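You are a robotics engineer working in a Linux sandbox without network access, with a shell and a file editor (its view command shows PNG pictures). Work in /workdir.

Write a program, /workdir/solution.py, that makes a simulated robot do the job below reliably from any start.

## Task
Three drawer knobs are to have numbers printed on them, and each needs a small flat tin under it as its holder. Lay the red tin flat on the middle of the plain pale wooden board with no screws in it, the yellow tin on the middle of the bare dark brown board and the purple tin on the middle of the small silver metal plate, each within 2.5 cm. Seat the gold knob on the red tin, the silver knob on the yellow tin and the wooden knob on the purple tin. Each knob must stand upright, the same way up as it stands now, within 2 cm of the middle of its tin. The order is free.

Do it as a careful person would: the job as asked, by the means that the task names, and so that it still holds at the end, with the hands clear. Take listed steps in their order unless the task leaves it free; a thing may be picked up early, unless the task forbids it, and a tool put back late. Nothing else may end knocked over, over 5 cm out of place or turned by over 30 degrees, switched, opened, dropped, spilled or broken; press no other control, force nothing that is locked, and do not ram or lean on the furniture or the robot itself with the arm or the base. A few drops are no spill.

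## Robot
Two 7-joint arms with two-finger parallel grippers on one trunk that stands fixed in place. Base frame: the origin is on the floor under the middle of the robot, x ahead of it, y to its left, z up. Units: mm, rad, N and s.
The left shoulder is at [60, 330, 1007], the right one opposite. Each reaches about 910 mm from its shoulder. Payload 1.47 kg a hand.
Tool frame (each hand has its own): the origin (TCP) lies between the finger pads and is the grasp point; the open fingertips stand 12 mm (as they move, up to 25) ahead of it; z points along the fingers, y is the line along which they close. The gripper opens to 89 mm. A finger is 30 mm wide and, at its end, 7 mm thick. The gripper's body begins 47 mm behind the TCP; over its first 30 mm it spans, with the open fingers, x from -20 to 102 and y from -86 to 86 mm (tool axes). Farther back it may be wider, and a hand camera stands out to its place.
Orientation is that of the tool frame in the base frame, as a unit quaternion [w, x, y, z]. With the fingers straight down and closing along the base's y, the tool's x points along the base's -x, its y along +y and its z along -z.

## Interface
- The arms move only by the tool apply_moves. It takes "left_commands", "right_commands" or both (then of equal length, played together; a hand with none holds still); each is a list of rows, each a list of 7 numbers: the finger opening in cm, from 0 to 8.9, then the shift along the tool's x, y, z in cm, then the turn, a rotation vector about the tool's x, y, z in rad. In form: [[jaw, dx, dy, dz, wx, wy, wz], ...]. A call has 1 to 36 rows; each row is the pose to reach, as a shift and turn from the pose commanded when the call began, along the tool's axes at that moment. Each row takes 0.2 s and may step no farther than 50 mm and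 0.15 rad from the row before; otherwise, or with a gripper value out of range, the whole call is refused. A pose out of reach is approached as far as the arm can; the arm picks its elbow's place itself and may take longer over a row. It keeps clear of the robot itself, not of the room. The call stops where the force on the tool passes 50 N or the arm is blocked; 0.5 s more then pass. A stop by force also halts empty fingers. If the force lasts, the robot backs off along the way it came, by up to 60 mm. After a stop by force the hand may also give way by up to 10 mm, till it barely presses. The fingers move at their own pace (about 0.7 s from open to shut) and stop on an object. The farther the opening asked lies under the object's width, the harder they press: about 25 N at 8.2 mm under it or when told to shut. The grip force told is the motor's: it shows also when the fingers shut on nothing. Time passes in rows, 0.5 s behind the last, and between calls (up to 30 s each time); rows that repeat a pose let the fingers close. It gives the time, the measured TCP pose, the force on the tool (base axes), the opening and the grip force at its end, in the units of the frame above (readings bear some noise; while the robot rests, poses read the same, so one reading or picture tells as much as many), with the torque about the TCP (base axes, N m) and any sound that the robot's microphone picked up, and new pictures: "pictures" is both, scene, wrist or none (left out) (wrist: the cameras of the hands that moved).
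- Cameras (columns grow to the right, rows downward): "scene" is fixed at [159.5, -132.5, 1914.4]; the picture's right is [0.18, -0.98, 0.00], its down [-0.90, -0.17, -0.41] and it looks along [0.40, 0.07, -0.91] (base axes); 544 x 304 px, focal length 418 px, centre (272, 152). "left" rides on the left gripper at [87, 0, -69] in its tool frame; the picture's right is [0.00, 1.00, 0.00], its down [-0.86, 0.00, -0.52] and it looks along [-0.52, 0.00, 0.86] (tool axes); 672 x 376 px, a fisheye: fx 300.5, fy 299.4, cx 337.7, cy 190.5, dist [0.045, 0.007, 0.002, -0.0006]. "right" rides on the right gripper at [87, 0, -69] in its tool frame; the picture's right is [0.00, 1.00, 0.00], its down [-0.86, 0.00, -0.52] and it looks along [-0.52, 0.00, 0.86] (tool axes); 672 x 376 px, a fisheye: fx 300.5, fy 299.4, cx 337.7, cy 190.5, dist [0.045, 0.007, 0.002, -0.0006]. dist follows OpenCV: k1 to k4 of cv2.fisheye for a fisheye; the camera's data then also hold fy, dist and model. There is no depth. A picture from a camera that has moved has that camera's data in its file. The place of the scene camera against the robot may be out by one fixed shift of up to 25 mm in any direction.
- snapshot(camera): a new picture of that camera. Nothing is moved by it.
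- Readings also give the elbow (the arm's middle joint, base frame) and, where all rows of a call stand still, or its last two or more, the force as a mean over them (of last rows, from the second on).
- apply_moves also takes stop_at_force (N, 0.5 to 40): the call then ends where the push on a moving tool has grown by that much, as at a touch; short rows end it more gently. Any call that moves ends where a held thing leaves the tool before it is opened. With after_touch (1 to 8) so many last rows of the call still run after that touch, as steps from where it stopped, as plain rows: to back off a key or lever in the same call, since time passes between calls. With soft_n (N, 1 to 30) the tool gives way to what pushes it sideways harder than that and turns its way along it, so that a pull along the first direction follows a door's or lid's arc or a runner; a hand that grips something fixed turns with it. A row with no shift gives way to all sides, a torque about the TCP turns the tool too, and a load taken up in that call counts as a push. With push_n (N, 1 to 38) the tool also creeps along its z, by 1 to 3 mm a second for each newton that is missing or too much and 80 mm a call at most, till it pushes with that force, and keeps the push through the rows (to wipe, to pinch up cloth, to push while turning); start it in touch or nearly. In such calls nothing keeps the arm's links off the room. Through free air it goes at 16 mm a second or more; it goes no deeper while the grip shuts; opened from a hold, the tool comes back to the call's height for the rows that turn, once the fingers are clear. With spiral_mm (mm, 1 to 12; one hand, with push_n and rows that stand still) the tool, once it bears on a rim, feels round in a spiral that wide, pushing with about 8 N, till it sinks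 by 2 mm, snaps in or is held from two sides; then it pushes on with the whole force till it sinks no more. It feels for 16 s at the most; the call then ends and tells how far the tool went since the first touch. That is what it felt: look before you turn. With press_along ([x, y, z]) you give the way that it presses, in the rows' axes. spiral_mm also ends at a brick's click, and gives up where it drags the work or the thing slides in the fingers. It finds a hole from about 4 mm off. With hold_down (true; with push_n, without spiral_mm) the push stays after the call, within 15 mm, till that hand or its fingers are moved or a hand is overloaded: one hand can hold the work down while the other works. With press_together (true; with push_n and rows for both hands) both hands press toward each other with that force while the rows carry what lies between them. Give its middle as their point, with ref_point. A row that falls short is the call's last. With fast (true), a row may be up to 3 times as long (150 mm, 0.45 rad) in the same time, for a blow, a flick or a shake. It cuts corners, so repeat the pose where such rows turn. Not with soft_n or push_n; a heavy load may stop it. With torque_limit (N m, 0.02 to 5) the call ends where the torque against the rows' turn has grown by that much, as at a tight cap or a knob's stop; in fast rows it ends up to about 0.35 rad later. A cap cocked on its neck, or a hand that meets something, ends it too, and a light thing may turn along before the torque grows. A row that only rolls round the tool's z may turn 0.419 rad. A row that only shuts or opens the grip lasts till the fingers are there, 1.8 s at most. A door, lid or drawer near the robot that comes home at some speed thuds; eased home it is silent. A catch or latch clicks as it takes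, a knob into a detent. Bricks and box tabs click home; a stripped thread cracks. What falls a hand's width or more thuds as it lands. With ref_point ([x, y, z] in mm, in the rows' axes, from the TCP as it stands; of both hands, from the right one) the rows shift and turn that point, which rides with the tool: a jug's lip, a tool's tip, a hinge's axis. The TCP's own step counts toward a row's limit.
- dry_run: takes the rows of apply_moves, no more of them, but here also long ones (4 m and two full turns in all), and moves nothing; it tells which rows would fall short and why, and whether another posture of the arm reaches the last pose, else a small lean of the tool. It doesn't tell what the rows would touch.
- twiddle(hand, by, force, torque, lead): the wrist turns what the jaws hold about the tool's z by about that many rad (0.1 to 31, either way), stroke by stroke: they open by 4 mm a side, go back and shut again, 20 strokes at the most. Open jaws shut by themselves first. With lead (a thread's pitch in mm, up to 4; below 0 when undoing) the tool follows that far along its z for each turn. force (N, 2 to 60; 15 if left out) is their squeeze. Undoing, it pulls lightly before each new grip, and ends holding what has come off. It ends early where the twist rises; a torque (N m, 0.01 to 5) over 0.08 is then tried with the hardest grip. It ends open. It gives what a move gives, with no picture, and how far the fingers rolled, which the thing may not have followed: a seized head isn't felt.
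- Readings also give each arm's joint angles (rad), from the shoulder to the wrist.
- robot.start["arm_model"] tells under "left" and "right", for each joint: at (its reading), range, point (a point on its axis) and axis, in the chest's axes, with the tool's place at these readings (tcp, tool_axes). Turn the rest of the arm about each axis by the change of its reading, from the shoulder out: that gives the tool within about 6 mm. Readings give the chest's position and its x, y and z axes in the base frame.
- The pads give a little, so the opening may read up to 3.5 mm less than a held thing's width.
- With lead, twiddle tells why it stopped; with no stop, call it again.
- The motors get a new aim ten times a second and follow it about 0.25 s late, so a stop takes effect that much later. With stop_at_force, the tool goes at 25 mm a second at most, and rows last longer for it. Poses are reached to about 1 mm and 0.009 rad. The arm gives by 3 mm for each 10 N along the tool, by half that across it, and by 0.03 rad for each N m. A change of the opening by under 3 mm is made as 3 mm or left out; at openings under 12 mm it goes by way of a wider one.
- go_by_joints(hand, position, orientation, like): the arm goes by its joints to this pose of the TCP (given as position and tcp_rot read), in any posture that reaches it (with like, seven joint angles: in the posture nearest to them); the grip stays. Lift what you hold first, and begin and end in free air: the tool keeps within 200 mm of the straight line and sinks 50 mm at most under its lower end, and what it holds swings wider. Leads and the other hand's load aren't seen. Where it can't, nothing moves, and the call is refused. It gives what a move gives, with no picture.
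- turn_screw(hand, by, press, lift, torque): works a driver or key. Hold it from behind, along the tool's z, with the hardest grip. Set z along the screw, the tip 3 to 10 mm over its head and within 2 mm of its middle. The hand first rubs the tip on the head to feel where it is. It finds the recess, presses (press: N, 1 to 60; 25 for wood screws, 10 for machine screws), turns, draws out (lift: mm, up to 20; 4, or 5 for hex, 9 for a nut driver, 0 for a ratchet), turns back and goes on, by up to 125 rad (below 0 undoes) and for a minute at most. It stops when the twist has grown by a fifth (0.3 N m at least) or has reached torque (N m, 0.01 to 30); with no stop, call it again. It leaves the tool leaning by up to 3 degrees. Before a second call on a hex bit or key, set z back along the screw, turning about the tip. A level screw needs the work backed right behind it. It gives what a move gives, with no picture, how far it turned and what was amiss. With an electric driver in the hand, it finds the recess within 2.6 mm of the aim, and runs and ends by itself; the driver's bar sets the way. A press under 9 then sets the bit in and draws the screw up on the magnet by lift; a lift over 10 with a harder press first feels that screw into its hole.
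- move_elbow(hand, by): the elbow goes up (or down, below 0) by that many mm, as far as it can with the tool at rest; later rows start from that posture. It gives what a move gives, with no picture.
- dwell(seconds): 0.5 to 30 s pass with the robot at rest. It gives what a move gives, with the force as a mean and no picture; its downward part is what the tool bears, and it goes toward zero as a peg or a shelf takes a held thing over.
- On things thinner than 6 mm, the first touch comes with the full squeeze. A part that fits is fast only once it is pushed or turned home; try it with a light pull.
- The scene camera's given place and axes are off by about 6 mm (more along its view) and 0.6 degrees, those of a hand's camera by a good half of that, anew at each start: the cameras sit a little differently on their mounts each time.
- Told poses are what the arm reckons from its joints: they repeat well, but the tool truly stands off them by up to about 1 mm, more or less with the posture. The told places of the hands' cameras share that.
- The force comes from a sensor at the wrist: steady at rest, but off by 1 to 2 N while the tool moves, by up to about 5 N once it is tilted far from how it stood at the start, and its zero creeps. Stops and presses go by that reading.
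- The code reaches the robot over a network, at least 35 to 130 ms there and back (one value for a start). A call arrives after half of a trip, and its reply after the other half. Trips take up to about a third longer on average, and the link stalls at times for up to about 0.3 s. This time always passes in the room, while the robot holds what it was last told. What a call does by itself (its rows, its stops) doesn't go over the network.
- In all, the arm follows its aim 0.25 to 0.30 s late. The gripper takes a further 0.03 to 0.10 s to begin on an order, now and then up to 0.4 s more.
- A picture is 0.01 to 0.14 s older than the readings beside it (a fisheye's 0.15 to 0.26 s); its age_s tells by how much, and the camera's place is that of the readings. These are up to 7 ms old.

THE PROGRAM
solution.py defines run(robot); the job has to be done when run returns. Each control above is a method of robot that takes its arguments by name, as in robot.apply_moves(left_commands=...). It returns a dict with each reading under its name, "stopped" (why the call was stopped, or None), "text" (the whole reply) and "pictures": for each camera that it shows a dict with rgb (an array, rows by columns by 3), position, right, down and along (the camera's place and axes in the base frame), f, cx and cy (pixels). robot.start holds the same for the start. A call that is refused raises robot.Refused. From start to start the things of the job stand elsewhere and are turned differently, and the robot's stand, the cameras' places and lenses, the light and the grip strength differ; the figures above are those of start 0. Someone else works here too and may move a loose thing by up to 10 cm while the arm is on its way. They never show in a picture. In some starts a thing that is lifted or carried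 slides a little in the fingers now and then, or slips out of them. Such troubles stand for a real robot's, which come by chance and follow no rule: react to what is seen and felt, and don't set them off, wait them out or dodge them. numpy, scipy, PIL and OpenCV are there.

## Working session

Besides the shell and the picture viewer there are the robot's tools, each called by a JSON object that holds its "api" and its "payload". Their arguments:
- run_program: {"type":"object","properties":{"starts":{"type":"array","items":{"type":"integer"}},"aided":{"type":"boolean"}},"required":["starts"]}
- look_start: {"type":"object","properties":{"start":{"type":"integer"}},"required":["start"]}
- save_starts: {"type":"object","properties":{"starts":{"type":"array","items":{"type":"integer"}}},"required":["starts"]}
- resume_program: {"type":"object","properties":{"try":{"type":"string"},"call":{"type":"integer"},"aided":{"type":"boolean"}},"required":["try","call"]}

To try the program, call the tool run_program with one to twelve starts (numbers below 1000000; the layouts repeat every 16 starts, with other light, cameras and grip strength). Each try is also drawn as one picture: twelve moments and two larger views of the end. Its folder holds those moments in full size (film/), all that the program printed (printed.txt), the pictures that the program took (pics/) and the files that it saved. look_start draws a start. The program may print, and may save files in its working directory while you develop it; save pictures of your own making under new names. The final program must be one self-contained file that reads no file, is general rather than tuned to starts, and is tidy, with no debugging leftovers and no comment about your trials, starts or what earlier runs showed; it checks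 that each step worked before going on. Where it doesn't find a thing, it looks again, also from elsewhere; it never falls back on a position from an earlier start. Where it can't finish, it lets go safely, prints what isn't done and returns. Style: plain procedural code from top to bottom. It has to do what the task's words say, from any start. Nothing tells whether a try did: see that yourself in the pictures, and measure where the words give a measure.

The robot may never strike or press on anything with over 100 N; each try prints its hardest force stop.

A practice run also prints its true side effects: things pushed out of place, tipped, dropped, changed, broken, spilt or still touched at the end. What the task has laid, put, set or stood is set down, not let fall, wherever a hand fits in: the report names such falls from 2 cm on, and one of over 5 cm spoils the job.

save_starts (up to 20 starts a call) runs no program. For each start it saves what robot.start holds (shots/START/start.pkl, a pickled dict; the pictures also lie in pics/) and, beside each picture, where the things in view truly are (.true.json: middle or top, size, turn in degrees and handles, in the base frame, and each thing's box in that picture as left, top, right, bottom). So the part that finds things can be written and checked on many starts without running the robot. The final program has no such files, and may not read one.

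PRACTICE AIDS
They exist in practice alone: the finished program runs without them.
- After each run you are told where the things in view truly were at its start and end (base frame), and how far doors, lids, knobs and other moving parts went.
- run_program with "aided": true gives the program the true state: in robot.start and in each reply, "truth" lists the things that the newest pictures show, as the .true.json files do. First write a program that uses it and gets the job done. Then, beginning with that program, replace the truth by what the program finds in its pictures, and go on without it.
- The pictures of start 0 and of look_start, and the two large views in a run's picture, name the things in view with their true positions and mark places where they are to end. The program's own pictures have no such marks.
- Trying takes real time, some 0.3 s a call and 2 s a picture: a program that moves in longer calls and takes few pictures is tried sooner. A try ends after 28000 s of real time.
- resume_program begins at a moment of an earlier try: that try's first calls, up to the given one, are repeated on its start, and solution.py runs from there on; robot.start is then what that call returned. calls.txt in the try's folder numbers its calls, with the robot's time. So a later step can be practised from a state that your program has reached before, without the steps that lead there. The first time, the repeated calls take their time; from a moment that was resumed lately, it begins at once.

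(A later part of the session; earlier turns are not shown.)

```bash
cd /workdir && ls && wc -l src/*.py && cat build.sh && cat src/0_head.py src/1_*.py
```

```text
aided_find.py
base.py
build.sh
cal.npy
cam.py
check.py
crops.py
data.py
dev.py
dev_wrap.py
exp_drop.py
exp_edge.py
exp_short.py
exp_tip.py
mont.py
pics
runs
shots
simplan.py
slices.py
solution.py
src
src_v1
src_v2
start0
test_find.py
test_lost.py
test_pose.py
v
   72 src/0_head.py
   83 src/1_pictures.py
   82 src/2_shapes.py
  219 src/3_find.py
   68 src/4_space.py
  124 src/5_arm.py
  116 src/6_grips.py
  220 src/7_job.py
  984 total
cat src/[0-9]*_*.py > solution.py
[ "$1" = dev ] && cat dev_wrap.py >> solution.py
[ -n "$2" ] && cat "$2" >> solution.py
python3 -c "import solution"
"""Lays three tins on their boards and stands a drawer knob on each tin.

Lengths are in mm and angles in rad, in the base frame unless said otherwise.
A stance is an array (x, y, z, yaw, lean) of a hand: the TCP, the heading of its camera side,
and how far the fingers point toward that side instead of straight down.
A thing is "at" the middle of its foot. It counts as "fallen" while it may not be upright;
"lying" then holds its middle and axes, once they have been seen.
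"""
from itertools import product

import cv2
import numpy as np
from scipy import ndimage
from scipy.optimize import least_squares
from scipy.spatial.transform import Rotation

BENCH_Z = 880.0
CLUTTER_HEIGHT = 285.0
UP = np.array([0.0, 0.0, 1.0])
SHOULDERS = {"left": np.array([60.0, 330.0, 1007.0]), "right": np.array([60.0, -330.0, 1007.0])}
OPEN = 89.0
CARRY_HEIGHT = 20.0
LEANS = np.radians([-15, -8, 0, 8, 15, 22, 30])
TURNS = np.radians(np.arange(-150, 151, 15))
LEAN_LIMITS = np.radians([-35, 55])
SURVEY_LINES = [(180, 0), (130, 55), (210, -55)]
MOST_SURVEYS = 20
MOST_TRIES = 16

# A colour is a set of ramps (0, 1, 1, 0 at these values) over a pixel's channels: redness, yellowness and brightness
# against the bench's, and brightness against the surroundings, which tells pale wood from stains.
HUES = {"red": (1, 0, 0, 0), "yellow": (0, 1, 0, 0), "pink": (1, -1, 0, 0)}
LIGHTS = {"bright": (0, 0, 1, 0), "contrast": (0, 0, 0, 1)}
PALE = dict(red=(-0.08, -0.035, 0.12, 0.2), pink=(0.025, 0.09, 0.18, 0.25), bright=(-1.2, -0.8, 8, 9), contrast=(-0.27, -0.12, 8, 9))
BROWN = dict(red=(-0.14, -0.08, 0.08, 0.16), yellow=(-0.48, -0.38, -0.23, -0.08), bright=(-9, -8, -0.3, 0.0))
GREY = dict(red=(-0.42, -0.32, -0.19, -0.04), yellow=(-0.68, -0.56, -0.34, -0.1), bright=(-1.0, -0.65, 8, 9))
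RED = dict(red=(0.15, 0.5, 8, 9), yellow=(-0.75, -0.6, -0.1, 0.1))
YELLOW = dict(red=(-0.16, -0.09, 0.2, 0.3), yellow=(0.08, 0.5, 8, 9), bright=(-1.0, -0.6, 8, 9))
GOLD = dict(red=(-0.16, -0.09, 0.25, 0.35), yellow=(0.05, 0.35, 8, 9))
PURPLE = dict(red=(-0.22, -0.08, 0.3, 0.45), yellow=(-9, -8, -0.75, -0.45))

# size: length, width, height. pieces: the convex pieces, each as (height, share of the size) from foot to top.
# holds: the (height, width) of the part by which a knob is taken when it stands, and when it doesn't.
TIN = dict(kind="tin", size=(62, 46, 14), pieces=[((0, 0.98), (14, 0.98))])
LABEL = np.array([0.82, 0.48, 1.0])
METAL_KNOB = dict(kind="knob", size=(33, 33, 29), holds=((27.5, 21), (5.5, 33)),
                  pieces=[((0, 0.97), (10, 1)), ((10, 0.4), (26, 0.4)), ((26, 0.64), (29, 0.64))])
THINGS = {
    "pale board": dict(kind="board", size=(220, 100, 30), colour=PALE, pieces=[((0, 1), (30, 1))]),
    "dark board": dict(kind="board", size=(180, 120, 25), colour=BROWN, pieces=[((0, 1), (25, 1))]),
    "metal plate": dict(kind="board", size=(100, 60, 12), colour=GREY, pieces=[((10, 1), (12, 1))]),
    "red tin": dict(TIN, colour=RED),
    "yellow tin": dict(TIN, colour=YELLOW),
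    "purple tin": dict(TIN, colour=PURPLE),
    "gold knob": dict(METAL_KNOB, colour=GOLD),
    "silver knob": dict(METAL_KNOB, colour=GREY),
    "wooden knob": dict(kind="knob", size=(29.5, 29.5, 26), colour=PALE, holds=((19.5, 29.5), (19.5, 29.5)),
                        pieces=[((0, 0.54), (16, 0.54)), ((15, 0.9), (18, 1), (23, 1), (26, 0.5))]),
}
ALIKE = {"wooden knob": "pale board", "silver knob": "metal plate", "gold knob": "yellow tin", "yellow tin": "gold knob"}
KINDS = ["board", "tin", "knob"]
GOALS = {
    "red tin": "pale board", "yellow tin": "dark board", "purple tin": "metal plate",
    "gold knob": "red tin", "silver knob": "yellow tin", "wooden knob": "purple tin",
}

# Balls (x, y, z, radius in the tool frame) that cover the gripper's body, its camera and the wrist.
HAND_BALLS = [(0, -26, -72, 32), (0, 0, -72, 32), (0, 26, -72, 32), (0, -20, -105, 36), (0, 20, -105, 36),
              (-45, 0, -105, 24), (0, 0, -150, 42), (0, 0, -195, 45), (0, 0, -245, 48),
              (87, 0, -69, 25), (55, 0, -90, 14)]
# The ends of the open fingers along the right, down and viewing axes of their hand's camera.
FINGER_ENDS = np.array([[-48.8, 25.6, 105.0], [49.2, 25.6, 105.0]])


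# ---------------------------------------------------------------- pictures

def wrap(angle, period=2 * np.pi):
    return (angle + period / 2) % period - period / 2


def heading(angle):
    return np.array([np.cos(angle), np.sin(angle), 0.0])


def least(options):
    """Of tuples that begin with a cost, the cheapest."""
    return min(options, key=lambda option: option[0])


def project(view, points):
    """Pixel (column, row) of each point."""
    ray = np.asarray(points, float) - view["position"]
    x, y, z = ray @ view["right"], ray @ view["down"], ray @ view["along"]
    if view.get("model") == "fisheye":
        radius = np.hypot(x, y) + 1e-9
        angle = np.arctan2(radius, z)
        scale = angle * np.polyval([*view["dist"][::-1], 1.0], angle ** 2) / radius
        scale = np.where(angle < 1.4, scale, 1e3)
    else:
        scale = 1.0 / np.maximum(z, 1e-3)
    return np.stack([view["cx"] + view["f"] * x * scale,
                     view["cy"] + view.get("fy", view["f"]) * y * scale], -1)


def sample(view, image, points):
    """Values of an image of the view at the points (a grid of them); NaN outside the picture."""
    pixel = np.clip(project(view, points), -9, 9999).astype(np.float32)
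    return cv2.remap(image, pixel[..., 0], pixel[..., 1], cv2.INTER_LINEAR, borderValue=(np.nan,) * 4)


def level_grid(xs, ys, z):
    return np.stack(np.broadcast_arrays(xs[:, None], ys[None, :], z), -1)


def log_colours(rgb):
    """Per pixel: redness, yellowness and brightness, as logarithms so that shade leaves the first two alone."""
    red, green, blue = cv2.split(np.log(cv2.GaussianBlur(rgb.astype(np.float32), (0, 0), 0.8) + 4))
    return cv2.merge([red - green, green - blue, green])


def bench_colour(colours):
    """The commonest wood-like colour of a picture."""
    pixels = colours.reshape(-1, 3)
    wood = pixels[(abs(pixels[:, 0] - 0.25) < 0.2) & (abs(pixels[:, 1] - 0.52) < 0.24) & (pixels[:, 2] > 3.8)]
    colour = np.median(wood, axis=0)
    for _ in range(6):
        colour = np.median(wood[np.hypot(*(wood - colour)[:, :2].T) < 0.07], axis=0)
    return colour


def is_bench(colours):
    return (abs(colours[..., 0]) < 0.07) & (abs(colours[..., 1] - colours[..., 0] - 0.03) < 0.1)


def likeness(colours, colour, channels):
    """0 to 1 for each pixel: how well it has this colour in these channels."""
    ramps = [np.interp(colours @ np.float32(mix), colour[key], (0, 1, 1, 0)) for key, mix in channels.items() if key in colour]
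    return np.prod(ramps, axis=0).astype(np.float32)


def find_front_edge(view):
    """The bench's front edge as (direction into the bench, distance from the robot's middle)."""
    grid = level_grid(np.arange(-200.0, 1000, 5), np.arange(-900.0, 900, 5), BENCH_Z)
    points = grid[is_bench(sample(view, view["colours"], grid))]
    best = (0, 0.0, 450.0)
    for angle in np.radians(np.arange(-90, 91)):
        counts, edges = np.histogram(points @ heading(angle), np.arange(150, 801, 5))
        step = np.convolve(counts, [1] * 5 + [-2] * 5, "valid")
        best = max(best, (step.max(), angle, edges[step.argmax() + 5]))
    return best[1], float(best[2])


def bench_point(job, depth, along):
    """The point of the bench top this far behind its front edge and this far to the left."""
    return heading(job["inward"]) * (job["edge"] + depth) + heading(job["inward"] + np.pi / 2) * along + UP * BENCH_Z
```

```bash
cd /workdir && cat src/2_*.py src/3_*.py
```

```text
# ---------------------------------------------------------------- shapes of the hand and the things

def tool_axes(yaw, lean):
    along = heading(yaw) * np.sin(lean) - UP * np.cos(lean)
    side = heading(yaw) * np.cos(lean) + UP * np.sin(lean)
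    return np.column_stack([side, heading(yaw - np.pi / 2), along])


def tip_reach(opening):
    """How far the fingertips stand ahead of the TCP; they swing on 55 mm links."""
    return np.sqrt(55.0 ** 2 - (opening / 2 - 10) ** 2) - 29.6


def finger_balls(opening):
    half, tip = opening / 2, tip_reach(opening)
    balls = [(x, half + out, tip - back, radius)
             for out, back, radius in ((4, 4, 4), (5, 16, 5), (7, 30, 7)) for x in (-11, 0, 11)]
    balls += [(0, half + 16, tip - 45, 15), (0, half + 27, tip - 65, 15)]
    return [(x, y * side, z, radius) for x, y, z, radius in balls for side in (-1, 1)]


def top_of(thing):
    return thing["at"][2] + thing["size"][2]


def middle_of_top(thing):
    return np.array([*thing["at"][:2], top_of(thing)])


def others_than(job, *names):
    return [thing for name, thing in job["things"].items() if name not in names and thing["at"] is not None]


def yawed(angle):
    return np.column_stack([heading(angle), heading(angle + np.pi / 2), UP])


def solid_of(spec):
    """The convex pieces of a thing, each as points about the thing's middle, ring by ring from foot to top."""
    ring = np.array([heading(angle) for angle in np.arange(16) * np.pi / 8])
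    if spec["kind"] != "knob":
        ring /= abs(ring).max(axis=1, keepdims=True)
    return [np.vstack([ring * spec["size"] * share / 2 + UP * (level - spec["size"][2] / 2) for level, share in piece])
            for piece in spec["pieces"]]


def pose_of(thing):
    """A thing's middle and its own axes."""
    return thing["lying"] or (thing["at"] + UP * thing["size"][2] / 2, yawed(thing["yaw"]))


def body_of(thing, grow=0.0):
    centre, axes = pose_of(thing)
    return centre + np.vstack(thing["solid"]) * (1 + 2 * grow / np.array(thing["size"])) @ axes.T


def label_of(tin, centre, axes):
    return centre + tin["solid"][0][-16:] * LABEL @ axes.T


def gap_beside(thing, points):
    """Level distance of points from a thing's outline, below 0 inside it."""
    offset = points - thing["at"]
    if thing["kind"] == "knob":
        return np.hypot(offset[..., 0], offset[..., 1]) - thing["size"][0] / 2
    along = abs(offset @ heading(thing["yaw"])) - thing["size"][0] / 2
    across = abs(offset @ heading(thing["yaw"] + np.pi / 2)) - thing["size"][1] / 2
    return np.hypot(np.maximum(along, 0), np.maximum(across, 0)) + np.minimum(np.maximum(along, across), 0)


def gap_to(thing, points):
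    if thing["fallen"]:
        return np.linalg.norm(points - thing["at"] - UP * 0.4 * thing["size"][0], axis=-1) - 0.65 * thing["size"][0]
    beside, above = gap_beside(thing, points), points[..., 2] - top_of(thing)
    return np.hypot(np.maximum(beside, 0), np.maximum(above, 0)) + np.minimum(np.maximum(beside, above), 0)


def paint_hull(image, view, points, value):
    pixels = np.clip(project(view, points), -3000, 3000).astype(np.int32)
    cv2.fillConvexPoly(image, cv2.convexHull(pixels), value)


# ---------------------------------------------------------------- finding things

SLIDING, TUMBLING = [0, 1, 4], [0, 1, 2, 3, 4]


def mounting_error(view, brightest):
    """How far a hand's camera sits from its told place, by where the open fingers stay dark in all its pictures."""
    camera = dict(view, position=np.zeros(3), **dict(zip(("right", "down", "along"), np.eye(3))))
    dark = cv2.morphologyEx((brightest < 75).astype(np.uint8), cv2.MORPH_OPEN, np.ones((3, 3)))
    seen = []
    for corner in project(camera, FINGER_ENDS).astype(int) - (45, 58):
        pixels = np.argwhere(dark[corner[1]:corner[1] + 90, corner[0]:corner[0] + 90])[:, ::-1]
        if len(pixels) == 0:
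            return np.zeros(3)
        seen.append(corner + pixels[pixels[:, 1] < pixels[0, 1] + 25].mean(axis=0))
    fit = least_squares(lambda shift: (project(camera, FINGER_ENDS - shift) - seen).ravel(), np.zeros(3))
    if abs(fit.fun).max() > 3 or np.linalg.norm(fit.x) > 11:
        return np.zeros(3)
    return fit.x @ np.array([view["right"], view["down"], view["along"]])


def take_view(job, hand):
    """A picture of a hand's camera in colours relative to the bench's; what the hand hides is NaN."""
    view = dict(job["robot"].snapshot(camera=hand)["pictures"][hand])
    position, axes = hand_pose(job, hand)
    opening = job["reading"][hand + "_opening"]
    if opening > OPEN - 1:
        job["brightest"][hand] = np.maximum(job["brightest"][hand], view["rgb"].max(axis=2))
    view["position"] = view["position"] + mounting_error(view, job["brightest"][hand])
    colours = log_colours(view["rgb"])
    if hand not in job["bench colour"]:
        job["bench colour"][hand] = bench_colour(colours)
    colours -= job["bench colour"][hand]
    window = int(50 * view["f"] / 4 / max(view["position"][2] - BENCH_Z, 100)) * 2 + 1
    surround = cv2.resize(ndimage.median_filter(colours[::4, ::4, 2], window), colours.shape[1::-1])
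    hidden = np.zeros(surround.shape, np.uint8)
    for side in (-1, 1):
        for piece in (((-2, -2), (10, -2), (-2, 48), (17, 48)), ((4, 34), (24, 34), (15, 70), (52, 70))):
            corners = [(x, side * (opening / 2 + out), tip_reach(opening) - back) for x in (-18, 18) for out, back in piece]
            paint_hull(hidden, view, position + np.array(corners) @ axes.T, 1)
    if len(load_points(job, hand)):
        paint_hull(hidden, view, position + load_points(job, hand) @ axes.T, 1)
    view["colours"] = np.dstack([colours, colours[..., 2] - surround])
    view["hidden"] = cv2.dilate(hidden, np.ones((5, 5))) > 0
    rows, columns = np.indices(hidden.shape)
    view["colours"][view["hidden"] | (np.hypot(columns - view["cx"], rows - view["cy"]) > 1.1 * view["f"])] = np.nan
    return view


def own_colour(job, name, view):
    """The likeness of each pixel to a thing's colour; NaN where what shares that colour lies, or what stands on it."""
    thing = job["things"][name]
    hue, light = (likeness(view["colours"], thing["colour"], channels) for channels in (HUES, LIGHTS))
    likenesses = hue * (0.7 + 0.3 * light) * view.get("changed", 1) if thing["fallen"] else hue * light
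    for key, other in job["things"].items():
        if key == name or other["at"] is None or other["fallen"] or job["load"] and key == job["load"]["name"]:
            continue
        on_top = thing["at"] is not None and other["at"][2] > thing["at"][2] + 5 and gap_beside(thing, other["at"]) < 0
        if on_top or thing["fallen"] and key == ALIKE.get(name):
            paint_hull(likenesses, view, body_of(other, 3), np.nan)
        elif thing["fallen"] and thing["colour"] == GREY and other["kind"] == "tin":
            paint_hull(likenesses, view, label_of(other, *pose_of(other)), np.nan)
    return likenesses


def template(thing, yaw, cell):
    """A kernel that answers to a thing's outline seen from above: its colour inside, and none just outside."""
    band = 2 * cell + 2
    half = int((np.hypot(*thing["size"][:2]) / 2 + band) / cell) + 1
    steps = np.arange(-half, half + 1) * cell
    points, upright = level_grid(steps, steps, 0.0), dict(thing, at=np.zeros(3), yaw=yaw)
    gap = gap_beside(upright, points)
    inside = np.clip(0.5 - gap / cell, 0, 1)
    outer = (1 - inside) * (gap < band)
    if thing["kind"] == "tin":
        inside *= gap_beside(dict(upright, size=thing["size"] * LABEL), points) > 2
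    inner = inside * (gap > -band)
    return (inner / inner.sum() - outer / outer.sum() + 0.4 * inside / inside.sum()).astype(np.float32)


def scan(thing, sights, centre, spans, bonus):
    """The best (score, foot, yaw) for a thing within spans (x, y) of the centre; sights are (view, likeness) pairs."""
    cell, turn = {"board": (4.0, 4), "tin": (2.5, 12), "knob": (2.0, 180)}[thing["kind"]]
    counts = ((np.array(spans) + thing["size"][0] * 0.6 + 25) / cell).astype(int)
    xs, ys = (np.arange(-count, count + 1) * cell for count in counts)
    grid = level_grid(centre[0] + xs, centre[1] + ys, centre[2] + 0.7 * thing["size"][2])
    total, weight = np.zeros((2, len(xs), len(ys)), np.float32)
    for view, likenesses in sights:
        values = sample(view, likenesses, grid)
        nearness = np.isfinite(values) * (300 / np.linalg.norm(grid - view["position"], axis=-1)) ** 6
        total += np.nan_to_num(values) * nearness
        weight += nearness
    signed = (total / np.maximum(weight, 1e-12) - 0.5) * (weight > 0)
    extra = np.where((abs(xs)[:, None] <= spans[0]) & (abs(ys) <= spans[1]), bonus(grid, centre[2]), -9.0)
    fits = []
    for yaw in np.radians(np.arange(0, 180, turn)):
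        score = cv2.filter2D(signed, -1, template(thing, yaw, cell)) + extra
        fits.append((score.max(), np.unravel_index(score.argmax(), score.shape), yaw))
    score, spot, yaw = max(fits)
    return score, np.array([*grid[spot][:2], centre[2]]), yaw


def cut_out(thing, centre, sights):
    """The sights cut down to the surroundings of a thing whose middle is about here."""
    corners = centre + (0.6 * thing["size"][0] + 15) * np.array([heading(angle) for angle in np.arange(12) * np.pi / 6])
    cuts = []
    for view, likenesses in sights:
        pixels = np.clip(project(view, np.vstack([corners + UP * 20, corners - UP * 20])), 0, likenesses.shape[::-1]).astype(int)
        (left, top), (right, bottom) = pixels.min(axis=0), pixels.max(axis=0)
        if right > left + 8 and bottom > top + 8:
            cuts.append((dict(view, cx=view["cx"] - left, cy=view["cy"] - top), likenesses[top:bottom, left:right]))
    return cuts


def silhouette(thing, centre, axes, view, shape):
    """2 where a picture would show the thing's colour, 1 on its label, 0 around it."""
    mask = np.zeros(shape, np.uint8)
    for piece in thing["solid"]:
        paint_hull(mask, view, centre + piece @ axes.T, 2)
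    if thing["kind"] == "tin" and (view["position"] - centre) @ axes[:, 2] > thing["size"][2] / 2:
        paint_hull(mask, view, label_of(thing, centre, axes), 1)
    return mask


def climb(thing, cuts, centre, axes, floor, strides, freedoms):
    """Nudges a thing that rests on this level till its silhouettes cover its colour best: (score, middle, axes, level)."""
    gains = [np.nan_to_num(likenesses - 0.4) for _, likenesses in cuts]
    nudges = np.vstack([np.eye(5)[freedoms], -np.eye(5)[freedoms]])
    best = (-np.inf, centre, axes, floor)
    for nudge in np.vstack([np.zeros(5)] + [nudges * stride for stride in strides]):
        axes = cv2.Rodrigues(nudge[2:] * 2 / thing["size"][0])[0] @ best[2]
        centre = np.array([*(best[1][:2] + nudge[:2]), floor - (np.vstack(thing["solid"]) @ axes[2]).min()])
        if freedoms == SLIDING:
            centre[2] = floor + thing["size"][2] / 2
        score = sum(gain[silhouette(thing, centre, axes, view, gain.shape) == 2].sum() for (view, _), gain in zip(cuts, gains))
        if score > best[0]:
            best = (score, centre, axes, floor)
    return best


def quality(thing, cuts, centre, axes):
    """0 to 1: how well the colour fills a thing's silhouettes and ends at their outlines."""
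    inside, around, area = [[]], [[]], 1
    for view, likenesses in cuts:
        mask = silhouette(thing, centre, axes, view, likenesses.shape)
        distance = cv2.distanceTransform((mask == 0).astype(np.uint8), cv2.DIST_L2, 3)
        inside.append(likenesses[mask == 2])
        around.append(likenesses[(distance > 1) & (distance < 2 + 0.12 * np.sqrt((mask > 0).sum()))])
        area += (mask == 2).sum()
    inside, around = (values[np.isfinite(values)] for values in (np.concatenate(inside), np.concatenate(around)))
    return inside.sum() / max(len(inside), 0.25 * area) - around.sum() / max(len(around), 1)


def locate(job, name, views, needed, span=140):
    """Looks for a thing round its last place or, with no span, all along the bench; tells whether it was found."""
    thing, inward = job["things"][name], heading(job["inward"])
    last = thing["at"]
    supports = [other for other in others_than(job, name, job["load"] and job["load"]["name"])
                if KINDS.index(other["kind"]) < KINDS.index(thing["kind"]) and not other["fallen"]]
    sights = [(view, own_colour(job, name, view)) for view in views]

    def bonus(grid, foot_z):
        possible = abs(grid @ inward - job["edge"] - 170) < 195
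        borne = foot_z == BENCH_Z
        for support in supports:
            gap = gap_beside(support, grid)
            borne = borne | (gap < 3) & (abs(top_of(support) - foot_z) < 1)
            possible &= (gap > -3) | (top_of(support) < foot_z + 1)
        stay = 0 if last is None else 0.04 * np.exp(-np.linalg.norm((grid - last)[..., :2], axis=-1) / 15)
        return np.where(possible & borne, stay, -9.0)

    if last is None or span is None:
        middle, spans = bench_point(job, 170, 0), 195 * abs(inward[:2]) + 600 * abs(inward[1::-1])
    else:
        middle, spans = last, (span, span)
    areas = [(np.array([*middle[:2], BENCH_Z]), spans)]
    areas += [(middle_of_top(s), (0.6 * s["size"][0],) * 2) for s in supports if gap_beside(s, middle) < max(spans)]
    fits = [(0.0, None, None)]
    for centre, spans in areas:
        score, foot, yaw = scan(thing, sights, centre, spans, bonus)
        if score > 0:
            cuts = cut_out(thing, foot, sorted(sights, key=lambda sight: np.linalg.norm(sight[0]["position"] - foot))[:3])
            _, centre, axes, _ = climb(thing, cuts, foot, yawed(yaw), foot[2], (4, 3, 2, 2, 1, 1, 0.5), SLIDING)
            foot = np.array([*centre[:2], foot[2]])
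            fits.append((quality(thing, cuts, centre, axes) + bonus(foot, foot[2]), foot, np.arctan2(axes[1, 0], axes[0, 0])))
    best, foot, yaw = max(fits, key=lambda fit: fit[0])
    if best < needed:
        return False
    thing.update(at=foot, yaw=yaw, lying=None)
    return True


def recognise(job, name, views):
    """Finds a thing in close pictures, by a clear match near its last place or by a faint one right there."""
    return locate(job, name, views, 0.55) or locate(job, name, views, 0.35, span=12)


def fit_pose(job, name, views):
    """Finds how a fallen thing lies, from close pictures taken from several sides; tells whether it was found."""
    thing = job["things"][name]
    steps = np.arange(-90, 91, 3.0)
    grids = np.array([level_grid(thing["at"][0] + steps, thing["at"][1] + steps, BENCH_Z + z) for z in range(10, 70, 6)])
    sights = [(view, own_colour(job, name, view)) for view in views]
    agreement = np.prod([[np.nan_to_num(sample(*sight, grid), nan=0.3) for grid in grids] for sight in sights], axis=0)
    spot, surround = (ndimage.gaussian_filter(agreement, (1, blur, blur)) for blur in thing["size"][0] / np.array([12, 5]))
    middle = grids[np.unravel_index(((spot - surround) * (grids @ heading(job["inward"]) > job["edge"])).argmax(), spot.shape)]
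    cuts = cut_out(thing, middle, sights)
    floors = [BENCH_Z] + [top_of(other) for other in others_than(job, name) if other["kind"] != "knob" and gap_beside(other, middle) < 5]
    postures = [(0, 0), (180, 0), (90, 0), (45, 0)] + [(90, 90), (45, 90), (135, 0), (135, 90)] * (thing["kind"] == "tin")
    fits = [climb(thing, cuts, middle, Rotation.from_euler("ZYZ", (yaw, *posture), degrees=True).as_matrix(), floor, (5, 4, 3), TUMBLING)
            for floor in floors for posture in postures for yaw in range(0, 360 if posture[0] % 180 else 180, 45)]
    fits = [climb(thing, cuts, *fit[1:], (3, 2, 2, 2, 1, 1, 1, 0.5, 0.5), TUMBLING) for fit in sorted(fits, key=lambda fit: -fit[0])[:8]]
    _, centre, axes, floor = max(fits, key=lambda fit: fit[0])
    if quality(thing, cuts, centre, axes) < 0.33:
        return False
    thing.update(at=np.array([*centre[:2], floor]), yaw=np.arctan2(axes[1, 0], axes[0, 0]), lying=(centre, axes))
    return True
```

```bash
cd /workdir && cat src/4_*.py src/5_*.py src/6_*.py
```

```text
# ---------------------------------------------------------------- free space

VOXEL = 10.0
VOXELS = np.stack(np.meshgrid(np.arange(0, 1000, VOXEL), np.arange(-900, 900, VOXEL),
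                              BENCH_Z + np.arange(0, CLUTTER_HEIGHT + 80, VOXEL), indexing="ij"), -1)


def leeway(view, mask):
    """For each voxel, by how much the line of sight through it misses the mask's large patches; NaN out of view."""
    blind = np.isnan(view["colours"][..., 0]) & ~view["hidden"]
    _, labels, stats, _ = cv2.connectedComponentsWithStats(
        cv2.morphologyEx((mask & ~blind).astype(np.uint8), cv2.MORPH_OPEN, np.ones((3, 3))))
    apart = (stats[labels, cv2.CC_STAT_AREA] < 1500) | (labels == 0)
    angles = cv2.distanceTransform(apart.astype(np.uint8), cv2.DIST_L2, 5) / view["f"]
    angles[blind] = np.nan
    angles = sample(view, angles, VOXELS.reshape(len(VOXELS), -1, 3)).reshape(VOXELS.shape[:3])
    return angles * np.linalg.norm(VOXELS - view["position"], axis=-1)


def map_free_space(job, views):
    """Space is free where a camera saw through it to the bare bench, or where none of them saw clutter."""
    inward, edge = heading(job["inward"]), job["edge"]
    height = VOXELS[..., 2] - BENCH_Z
    free = (height < 25) | (height > CLUTTER_HEIGHT) | (VOXELS @ inward < edge + 30)
    least = np.full(free.shape, np.nan)
    for view in views:
        eye, known = view["position"], view["hidden"].astype(np.uint8)
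        for thing in others_than(job):
            paint_hull(known, view, body_of(thing, 8), 1)
        landing = eye @ inward + (VOXELS - eye) @ inward * (eye[2] - BENCH_Z) / np.maximum(eye[2] - VOXELS[..., 2], 1)
        free |= (landing < edge + 30) & (VOXELS[..., 2] < eye[2])
        free |= leeway(view, ~is_bench(view["colours"]) & ~view["hidden"]) > 0.7 * VOXEL
        least = np.fmin(least, leeway(view, ~is_bench(view["colours"]) & (known == 0)))
    free |= least > 0.7 * VOXEL
    job["room"] = VOXEL * (ndimage.distance_transform_edt(free) - ndimage.distance_transform_edt(~free))


def crowding(job, stances, opening, ignore=(), load=()):
    """0 where the hand and its load keep well clear of everything in these stances; it grows fast as they come near."""
    balls = np.array(HAND_BALLS + finger_balls(opening) + [(*point, 5) for point in load])
    centres = np.array([stance[:3] + balls[:, :3] @ tool_axes(*stance[3:]).T for stance in stances])
    cells = np.moveaxis((centres - VOXELS[0, 0, 0]) / VOXEL, -1, 0)
    short = 0.5 * (16 + balls[:, 3] - ndimage.map_coordinates(job["room"], cells, order=1, mode="nearest"))
    short[centres[..., 2] < BENCH_Z + 40] = 0
    for name, thing in job["things"].items():
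        if name not in ignore and thing["at"] is not None:
            short = np.maximum(short, 10 + balls[:, 3] - gap_to(thing, centres))
    return (np.maximum(short, 0) ** 2).sum()


def strain(hand, stance):
    """0 where the arm takes this stance with ease; it grows toward the limits of reach and of the wrist's joints."""
    side, _, along = tool_axes(*stance[3:]).T
    flange = stance[:3] - 247 * along - SHOULDERS[hand]
    forearm = flange * [1, 1, 0]
    for _ in range(3):
        outward = forearm - (forearm @ along) * along
        outward /= np.linalg.norm(outward) + 1e-9
        wrist = flange - 76 * outward
        reach, bearing = np.linalg.norm(wrist), np.arctan2(wrist[1], wrist[0])
        slope = np.arcsin(wrist[2] / reach) - np.arccos(min((reach ** 2 + 34400) / (702 * reach), 1.0)) - 0.22
        forearm = heading(bearing) * np.cos(slope) + UP * np.sin(slope)
    bend = along @ (heading(bearing) * np.sin(slope) - UP * np.cos(slope))
    twist = np.arccos(np.clip(side @ outward, -1, 1))
    return (5 * max(reach - 625, 0) + max(250 - reach, 0) + 200 * max(0.35 - bend, 0)
            + 300 * max(twist - 2.65, 0) + 300 * max(abs(stance[3] - bearing) - 2.65, 0))


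# ---------------------------------------------------------------- moving an arm

def hand_pose(job, hand):
    w, x, y, z = job["reading"][hand + "_tcp_rot"]
    return np.array(job["reading"][hand + "_position"]), Rotation.from_quat([x, y, z, w]).as_matrix()


def bearing_from(hand, point):
    offset = point[:3] - SHOULDERS[hand]
    return np.arctan2(offset[1], offset[0])


def stance_of(job, hand):
    """The present stance, its yaw counted the way round that the last joint stands."""
    position, axes = hand_pose(job, hand)
    expected = bearing_from(hand, position) + job["reading"][hand + "_joint angles"][6] * (1 if hand == "left" else -1)
    yaw = expected + wrap(np.arctan2(axes[0, 1], -axes[1, 1]) - expected)
    return np.array([*position, yaw, np.arctan2(axes[2, 0], -axes[2, 2])])


def shifted(stance, offset):
    return stance + [*offset, 0, 0]


def steps_along(waypoints, step):
    stances = []
    for start, end in zip(waypoints, waypoints[1:]):
        count = max(np.linalg.norm((end - start)[:3]) / step, np.linalg.norm((end - start)[3:]) / 0.1)
        stances += list(np.linspace(start, end, int(np.ceil(count)) + 1)[1:])
    return stances or waypoints[-1:]


def move(job, hand, waypoints, opening=None, step=30.0, **options):
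    """Goes through the waypoints; tells whether the last one was reached without a stop."""
    if opening is not None:
        job["opening"][hand] = opening
    stances = steps_along([stance_of(job, hand), *waypoints], step) + [waypoints[-1]]
    for first in range(0, len(stances), 24):
        position, axes = hand_pose(job, hand)
        batch = stances[first:first + 24]
        rows = np.array([[*((stance[:3] - position) @ axes / 10), *Rotation.from_matrix(axes.T @ tool_axes(*stance[3:])).as_rotvec()]
                         for stance in batch])
        lead_in = np.linspace(0, rows[0], int(np.linalg.norm(rows[0, 3:]) / 0.13) + 2)[1:-1]
        rows = [[job["opening"][hand] / 10, *row] for row in lead_in.tolist() + rows.tolist()]
        job["reading"] = job["robot"].apply_moves(**{hand + "_commands": rows}, **options)
        miss = stance_of(job, hand) - batch[-1]
        if job["reading"]["stopped"] or np.linalg.norm(miss[:3]) > 8 or abs(miss[3:]).max() > 0.04:
            return False
    return True


def set_fingers(job, hand, opening):
    job["opening"][hand] = opening
    job["reading"] = job["robot"].apply_moves(**{hand + "_commands": [[opening / 10, 0, 0, 0, 0, 0, 0]] * 3})
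    return job["reading"][hand + "_opening"]


def load_points(job, hand):
    """The outline of what the hand holds, in the tool frame."""
    return job["load"]["points"] if job["load"] and job["load"]["hand"] == hand else []


def untangle(job, hand):
    """Brings an arm whose wrist has flipped over back into the posture it began in, high up in front of the bench."""
    here, rest = stance_of(job, hand), rest_stance(hand)
    front = shifted(here, UP * 40 - heading(job["inward"]) * max(here[:3] @ heading(job["inward"]) - job["edge"], 0))
    move(job, hand, [shifted(here, UP * 40), front, shifted(front, UP * (rest[2] - front[2]))])
    x, y, z, w = Rotation.from_matrix(tool_axes(*rest[3:])).as_quat()
    try:
        job["reading"] = job["robot"].go_by_joints(hand=hand, position=rest[:3].tolist(), orientation=[w, x, y, z], like=job["posture"][hand])
    except job["robot"].Refused:
        move(job, hand, [rest])


def ways_to(job, start, goal, loaded):
    """Lists of waypoints: straight, higher, nearer the bench's front, with the hand upright between, or rising late."""
    ways = [[goal]]
    leans = (None, 0.1) if max(abs(start[4]), abs(goal[4])) > 0.55 else (None,)
    shares = (None, 1.0, 0.8, 0.6, 0.4) if loaded else (None,)
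    for lift, retreat, lean, share in product((0, 20, 45, 80), (-50, 0, 60, 120, 200), leans, shares):
        level = min(start[2], goal[2], BENCH_Z + 150) + lift
        first, last = (shifted(end, UP * max(level - end[2], 0) - heading(job["inward"]) * retreat) for end in (start, goal))
        if lean is not None:
            first[4] = last[4] = lean
        turn = first + (share or 0) * (last - first)
        rise = [shifted(turn, UP * (end[2] - turn[2])) for end in (first, last)] if share else []
        ways.append([first, *rise, last, goal])
    return ways


def travel(job, hand, goal, opening=None):
    """Goes to a stance by the shortest way that stays clear and that keeps a load low and over the bench."""
    load, joints = load_points(job, hand), job["reading"][hand + "_joint angles"]
    if not len(load) and (joints[5] < -0.1 or abs(joints[2]) > 2.2 or abs(joints[0]) > 2.7):
        untangle(job, hand)
    start, job["aim"] = stance_of(job, hand), (hand, goal)
    width = job["reading"][hand + "_opening"] if opening is None else opening
    ignore = [job["load"]["name"]] if len(load) else []

    def cost(way):
        stances = np.array(steps_along([start, *way], 15))
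        length = np.linalg.norm(np.diff([start, *way], axis=0) * [1, 1, 1, 30, 100], axis=1).sum()
        fall = (stances[:, 2] - min(start[2], goal[2])).sum() + 3 * np.maximum(job["edge"] + 45 - stances[:, :3] @ heading(job["inward"]), 0).sum()
        return (length + 10 * crowding(job, stances, width, ignore, load) + 8 * max(strain(hand, stance) for stance in stances[::2])
                + (fall if len(load) else 0))

    return move(job, hand, min(ways_to(job, start, goal, len(load)), key=cost), opening, step=22.0 if len(load) else 35.0)


def high_stance(job, hand, spot):
    """Over the clutter, with the camera looking straight down, as near the spot as the arm gets."""
    stance = np.array([spot[0], spot[1], BENCH_Z + CLUTTER_HEIGHT + 40, job["inward"], np.radians(30)])
    for _ in range(40):
        if strain(hand, stance) == 0:
            break
        stance = shifted(stance, -10 * heading(bearing_from(hand, stance)))
    return stance


def rest_stance(hand):
    outward = 1 if hand == "left" else -1
    return np.array([340.0, 400.0 * outward, BENCH_Z + CLUTTER_HEIGHT + 40, 0.0, 0.3])


# ---------------------------------------------------------------- choosing stances

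def holds_on(thing, bearing):
    """The ways to pinch a thing as it stands or lies: (point between the fingers, yaw, width)."""
    centre, axes = pose_of(thing)
    if thing["kind"] == "tin":
        slopes = abs(axes[2, :2])
        return [(centre, bearing + wrap(np.arctan2(axes[1, k], axes[0, k]) + turn - bearing), thing["size"][k])
                for k in (0, 1) if slopes[k] < slopes.min() + 0.25 for turn in (-np.pi / 2, np.pi / 2)]
    level, width = thing["holds"][thing["fallen"]]
    point = centre + axes[:, 2] * (level - thing["size"][2] / 2)
    if abs(axes[2, 2]) > 0.85:
        return [(point, bearing + turn, width) for turn in TURNS]
    yaws = bearing + wrap(np.arctan2(axes[1, 2], axes[0, 2]) + np.arange(4) * np.pi / 2 - bearing)
    return [(point, yaw, width) for yaw in yaws[::2]] + [(centre, yaw, thing["size"][2] + 6) for yaw in yaws[1::2]]


def looking_stance(stance, loaded):
    """Drawn back from a stance, so that the camera sees the place past the fingers and their load."""
    if loaded:
        return shifted(stance, UP * CARRY_HEIGHT - heading(stance[3]) * 55)
    return shifted(stance, -tool_axes(*stance[3:])[:, 2] * 70)


def effort(job, name, hand, stance, opening, level, loaded):
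    """How hard it is to take or set a thing in this stance, on a surface at this level; failed stances count against it."""
    ignore = [name] + [key for key, other in job["things"].items() if other["at"] is not None and top_of(other) < level + 3]
    stances = [stance, shifted(stance, UP * 35), looking_stance(stance, False), looking_stance(stance, loaded)]
    failures = sum(side == hand and np.linalg.norm((stance - aim) * [1, 1, 1, 300, 300]) < 130 for side, aim in job["failed aims"])
    return (crowding(job, stances, opening, ignore) + 4 * max(strain(hand, each) for each in stances)
            + 2 * abs(stance[3] - bearing_from(hand, stance)) + 100 * failures)


def grips_on(job, name, hand, lean):
    """All grips on a thing with this lean; where room is short, also off-centre or shallow ones with less opening."""
    thing, grips = job["things"][name], []
    for point, yaw, width in holds_on(thing, bearing_from(hand, thing["at"])):
        for ahead, depth, spare, penalty in ((0, 14.5, 28, 0), (8, 14.5, 17, 60), (-8, 14.5, 17, 60), (0, 6, 17, 90)):
            tips = point + heading(yaw) * (ahead + 13 * np.sin(lean))
            tips[2] = max(point[2] - depth, thing["at"][2] + 2.5) + 15 * abs(np.sin(lean))
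            stance = np.array([*(tips - tool_axes(yaw, lean)[:, 2] * tip_reach(width)), yaw, lean])
            opening = min(width + spare, OPEN)
            cost = effort(job, name, hand, stance, opening, thing["at"][2], False) + penalty + 0.1 * width
            grips.append(dict(name=name, hand=hand, stance=stance, width=width, opening=opening, cost=cost,
                              points=(body_of(thing)[::2] - stance[:3]) @ tool_axes(yaw, lean)))
            if cost < 80:
                break
    return grips


def setting_stance(grip, foot, yaw, lean):
    """The stance in which a gripped thing comes down on this point."""
    hanging = grip["points"] @ tool_axes(yaw, lean).T
    lowest = min(hanging[:, 2].min(), -tip_reach(grip["width"]) * np.cos(lean) - 15 * abs(np.sin(lean)))
    return np.array([*(foot - hanging.mean(axis=0))[:2], foot[2] - lowest, yaw, lean])


def best_setting(job, grip, foot):
    """The easiest (cost, stance) to set a gripped thing on this point; it stays level as long as the lean is kept."""
    stances = [setting_stance(grip, foot, yaw, grip["stance"][4]) for yaw in bearing_from(grip["hand"], foot) + TURNS]
    return least((effort(job, grip["name"], grip["hand"], stance, min(grip["width"] + 20, OPEN), foot[2], True), stance)
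                 for stance in stances)


def best_grip(job, name, foot):
    """The grip of either hand that serves best both where a thing is and at the point where it is to go."""
    grips = [least((grip["cost"], grip) for grip in grips_on(job, name, hand, lean))[1] for hand in SHOULDERS for lean in LEANS]
    return least((grip["cost"] + 8 * abs(grip["stance"][4] - 0.2) + best_setting(job, grip, foot)[0], grip) for grip in grips)[1]


def turning_place(job, name, hand, turn):
    """The best (cost, spot, yaw) on the bare bench for the hand, turned this far, to lean all the way to either side."""
    options = []
    for depth, along in product((80, 120, 160, 200), range(-480, 481, 40)):
        spot = bench_point(job, depth, along)
        yaw = bearing_from(hand, spot) + turn
        stances = [np.array([*(spot + UP * 28), yaw, lean]) for lean in np.linspace(*LEAN_LIMITS, 3)]
        cost = crowding(job, stances, 70, [name]) + 4 * max(strain(hand, stance) for stance in stances)
        cramped = sum(max(60 - gap_beside(other, spot), 0) ** 2 for other in others_than(job, name))
        options.append((cost + cramped + 0.2 * np.linalg.norm(spot - job["things"][name]["at"]) - 0.4 * depth, spot, yaw))
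    return least(options)


def best_turn(job, name):
    """The (grip, spot, setting stance) that bring a fallen thing nearest to upright by a change of the hand's lean."""
    up, options = job["things"][name]["lying"][1][:, 2], []
    for hand in SHOULDERS:
        places = [turning_place(job, name, hand, turn) for turn in TURNS[::2]]
        for lean in np.linspace(*LEAN_LIMITS, 10):
            for grip in grips_on(job, name, hand, lean):
                ahead = up @ heading(grip["stance"][3])
                final = np.clip(lean + np.arctan2(ahead, up[2]), *LEAN_LIMITS)
                tilt = np.arccos(min(ahead * np.sin(final - lean) + up[2] * np.cos(final - lean), 1.0))
                options += [(cost + grip["cost"] + 200 * tilt + 60 * (yaw - grip["stance"][3]) ** 2, grip, spot, yaw, final)
                            for cost, spot, yaw in places]
    _, grip, spot, yaw, final = least(options)
    return grip, spot, setting_stance(grip, spot, yaw, final)


def stances_around(job, point):
    """Three (hand, stance) pairs from which the cameras see a point close by and from different sides."""
    options, chosen = [], []
    for hand in SHOULDERS:
        for lean in np.radians([-8, 0, 10, 30, 45]):
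            for turn in TURNS[::2]:
                yaw = bearing_from(hand, point) + turn
                side, _, along = tool_axes(yaw, lean).T
                stance = np.array([*(point + UP * 15 - along * 110), yaw, lean])
                cost = crowding(job, [stance], OPEN) + 4 * strain(hand, stance) + 5 * abs(turn) + 30 * (hand != job["working"])
                options.append((cost, hand, stance, 0.44 * side - 0.9 * along))
    for _ in range(3):
        chosen.append(least((cost + sum(300 * max(0.75 - np.linalg.norm(side - other[3]), 0) for other in chosen), hand, stance, side)
                            for cost, hand, stance, side in options))
    return [option[1:3] for option in chosen]
```

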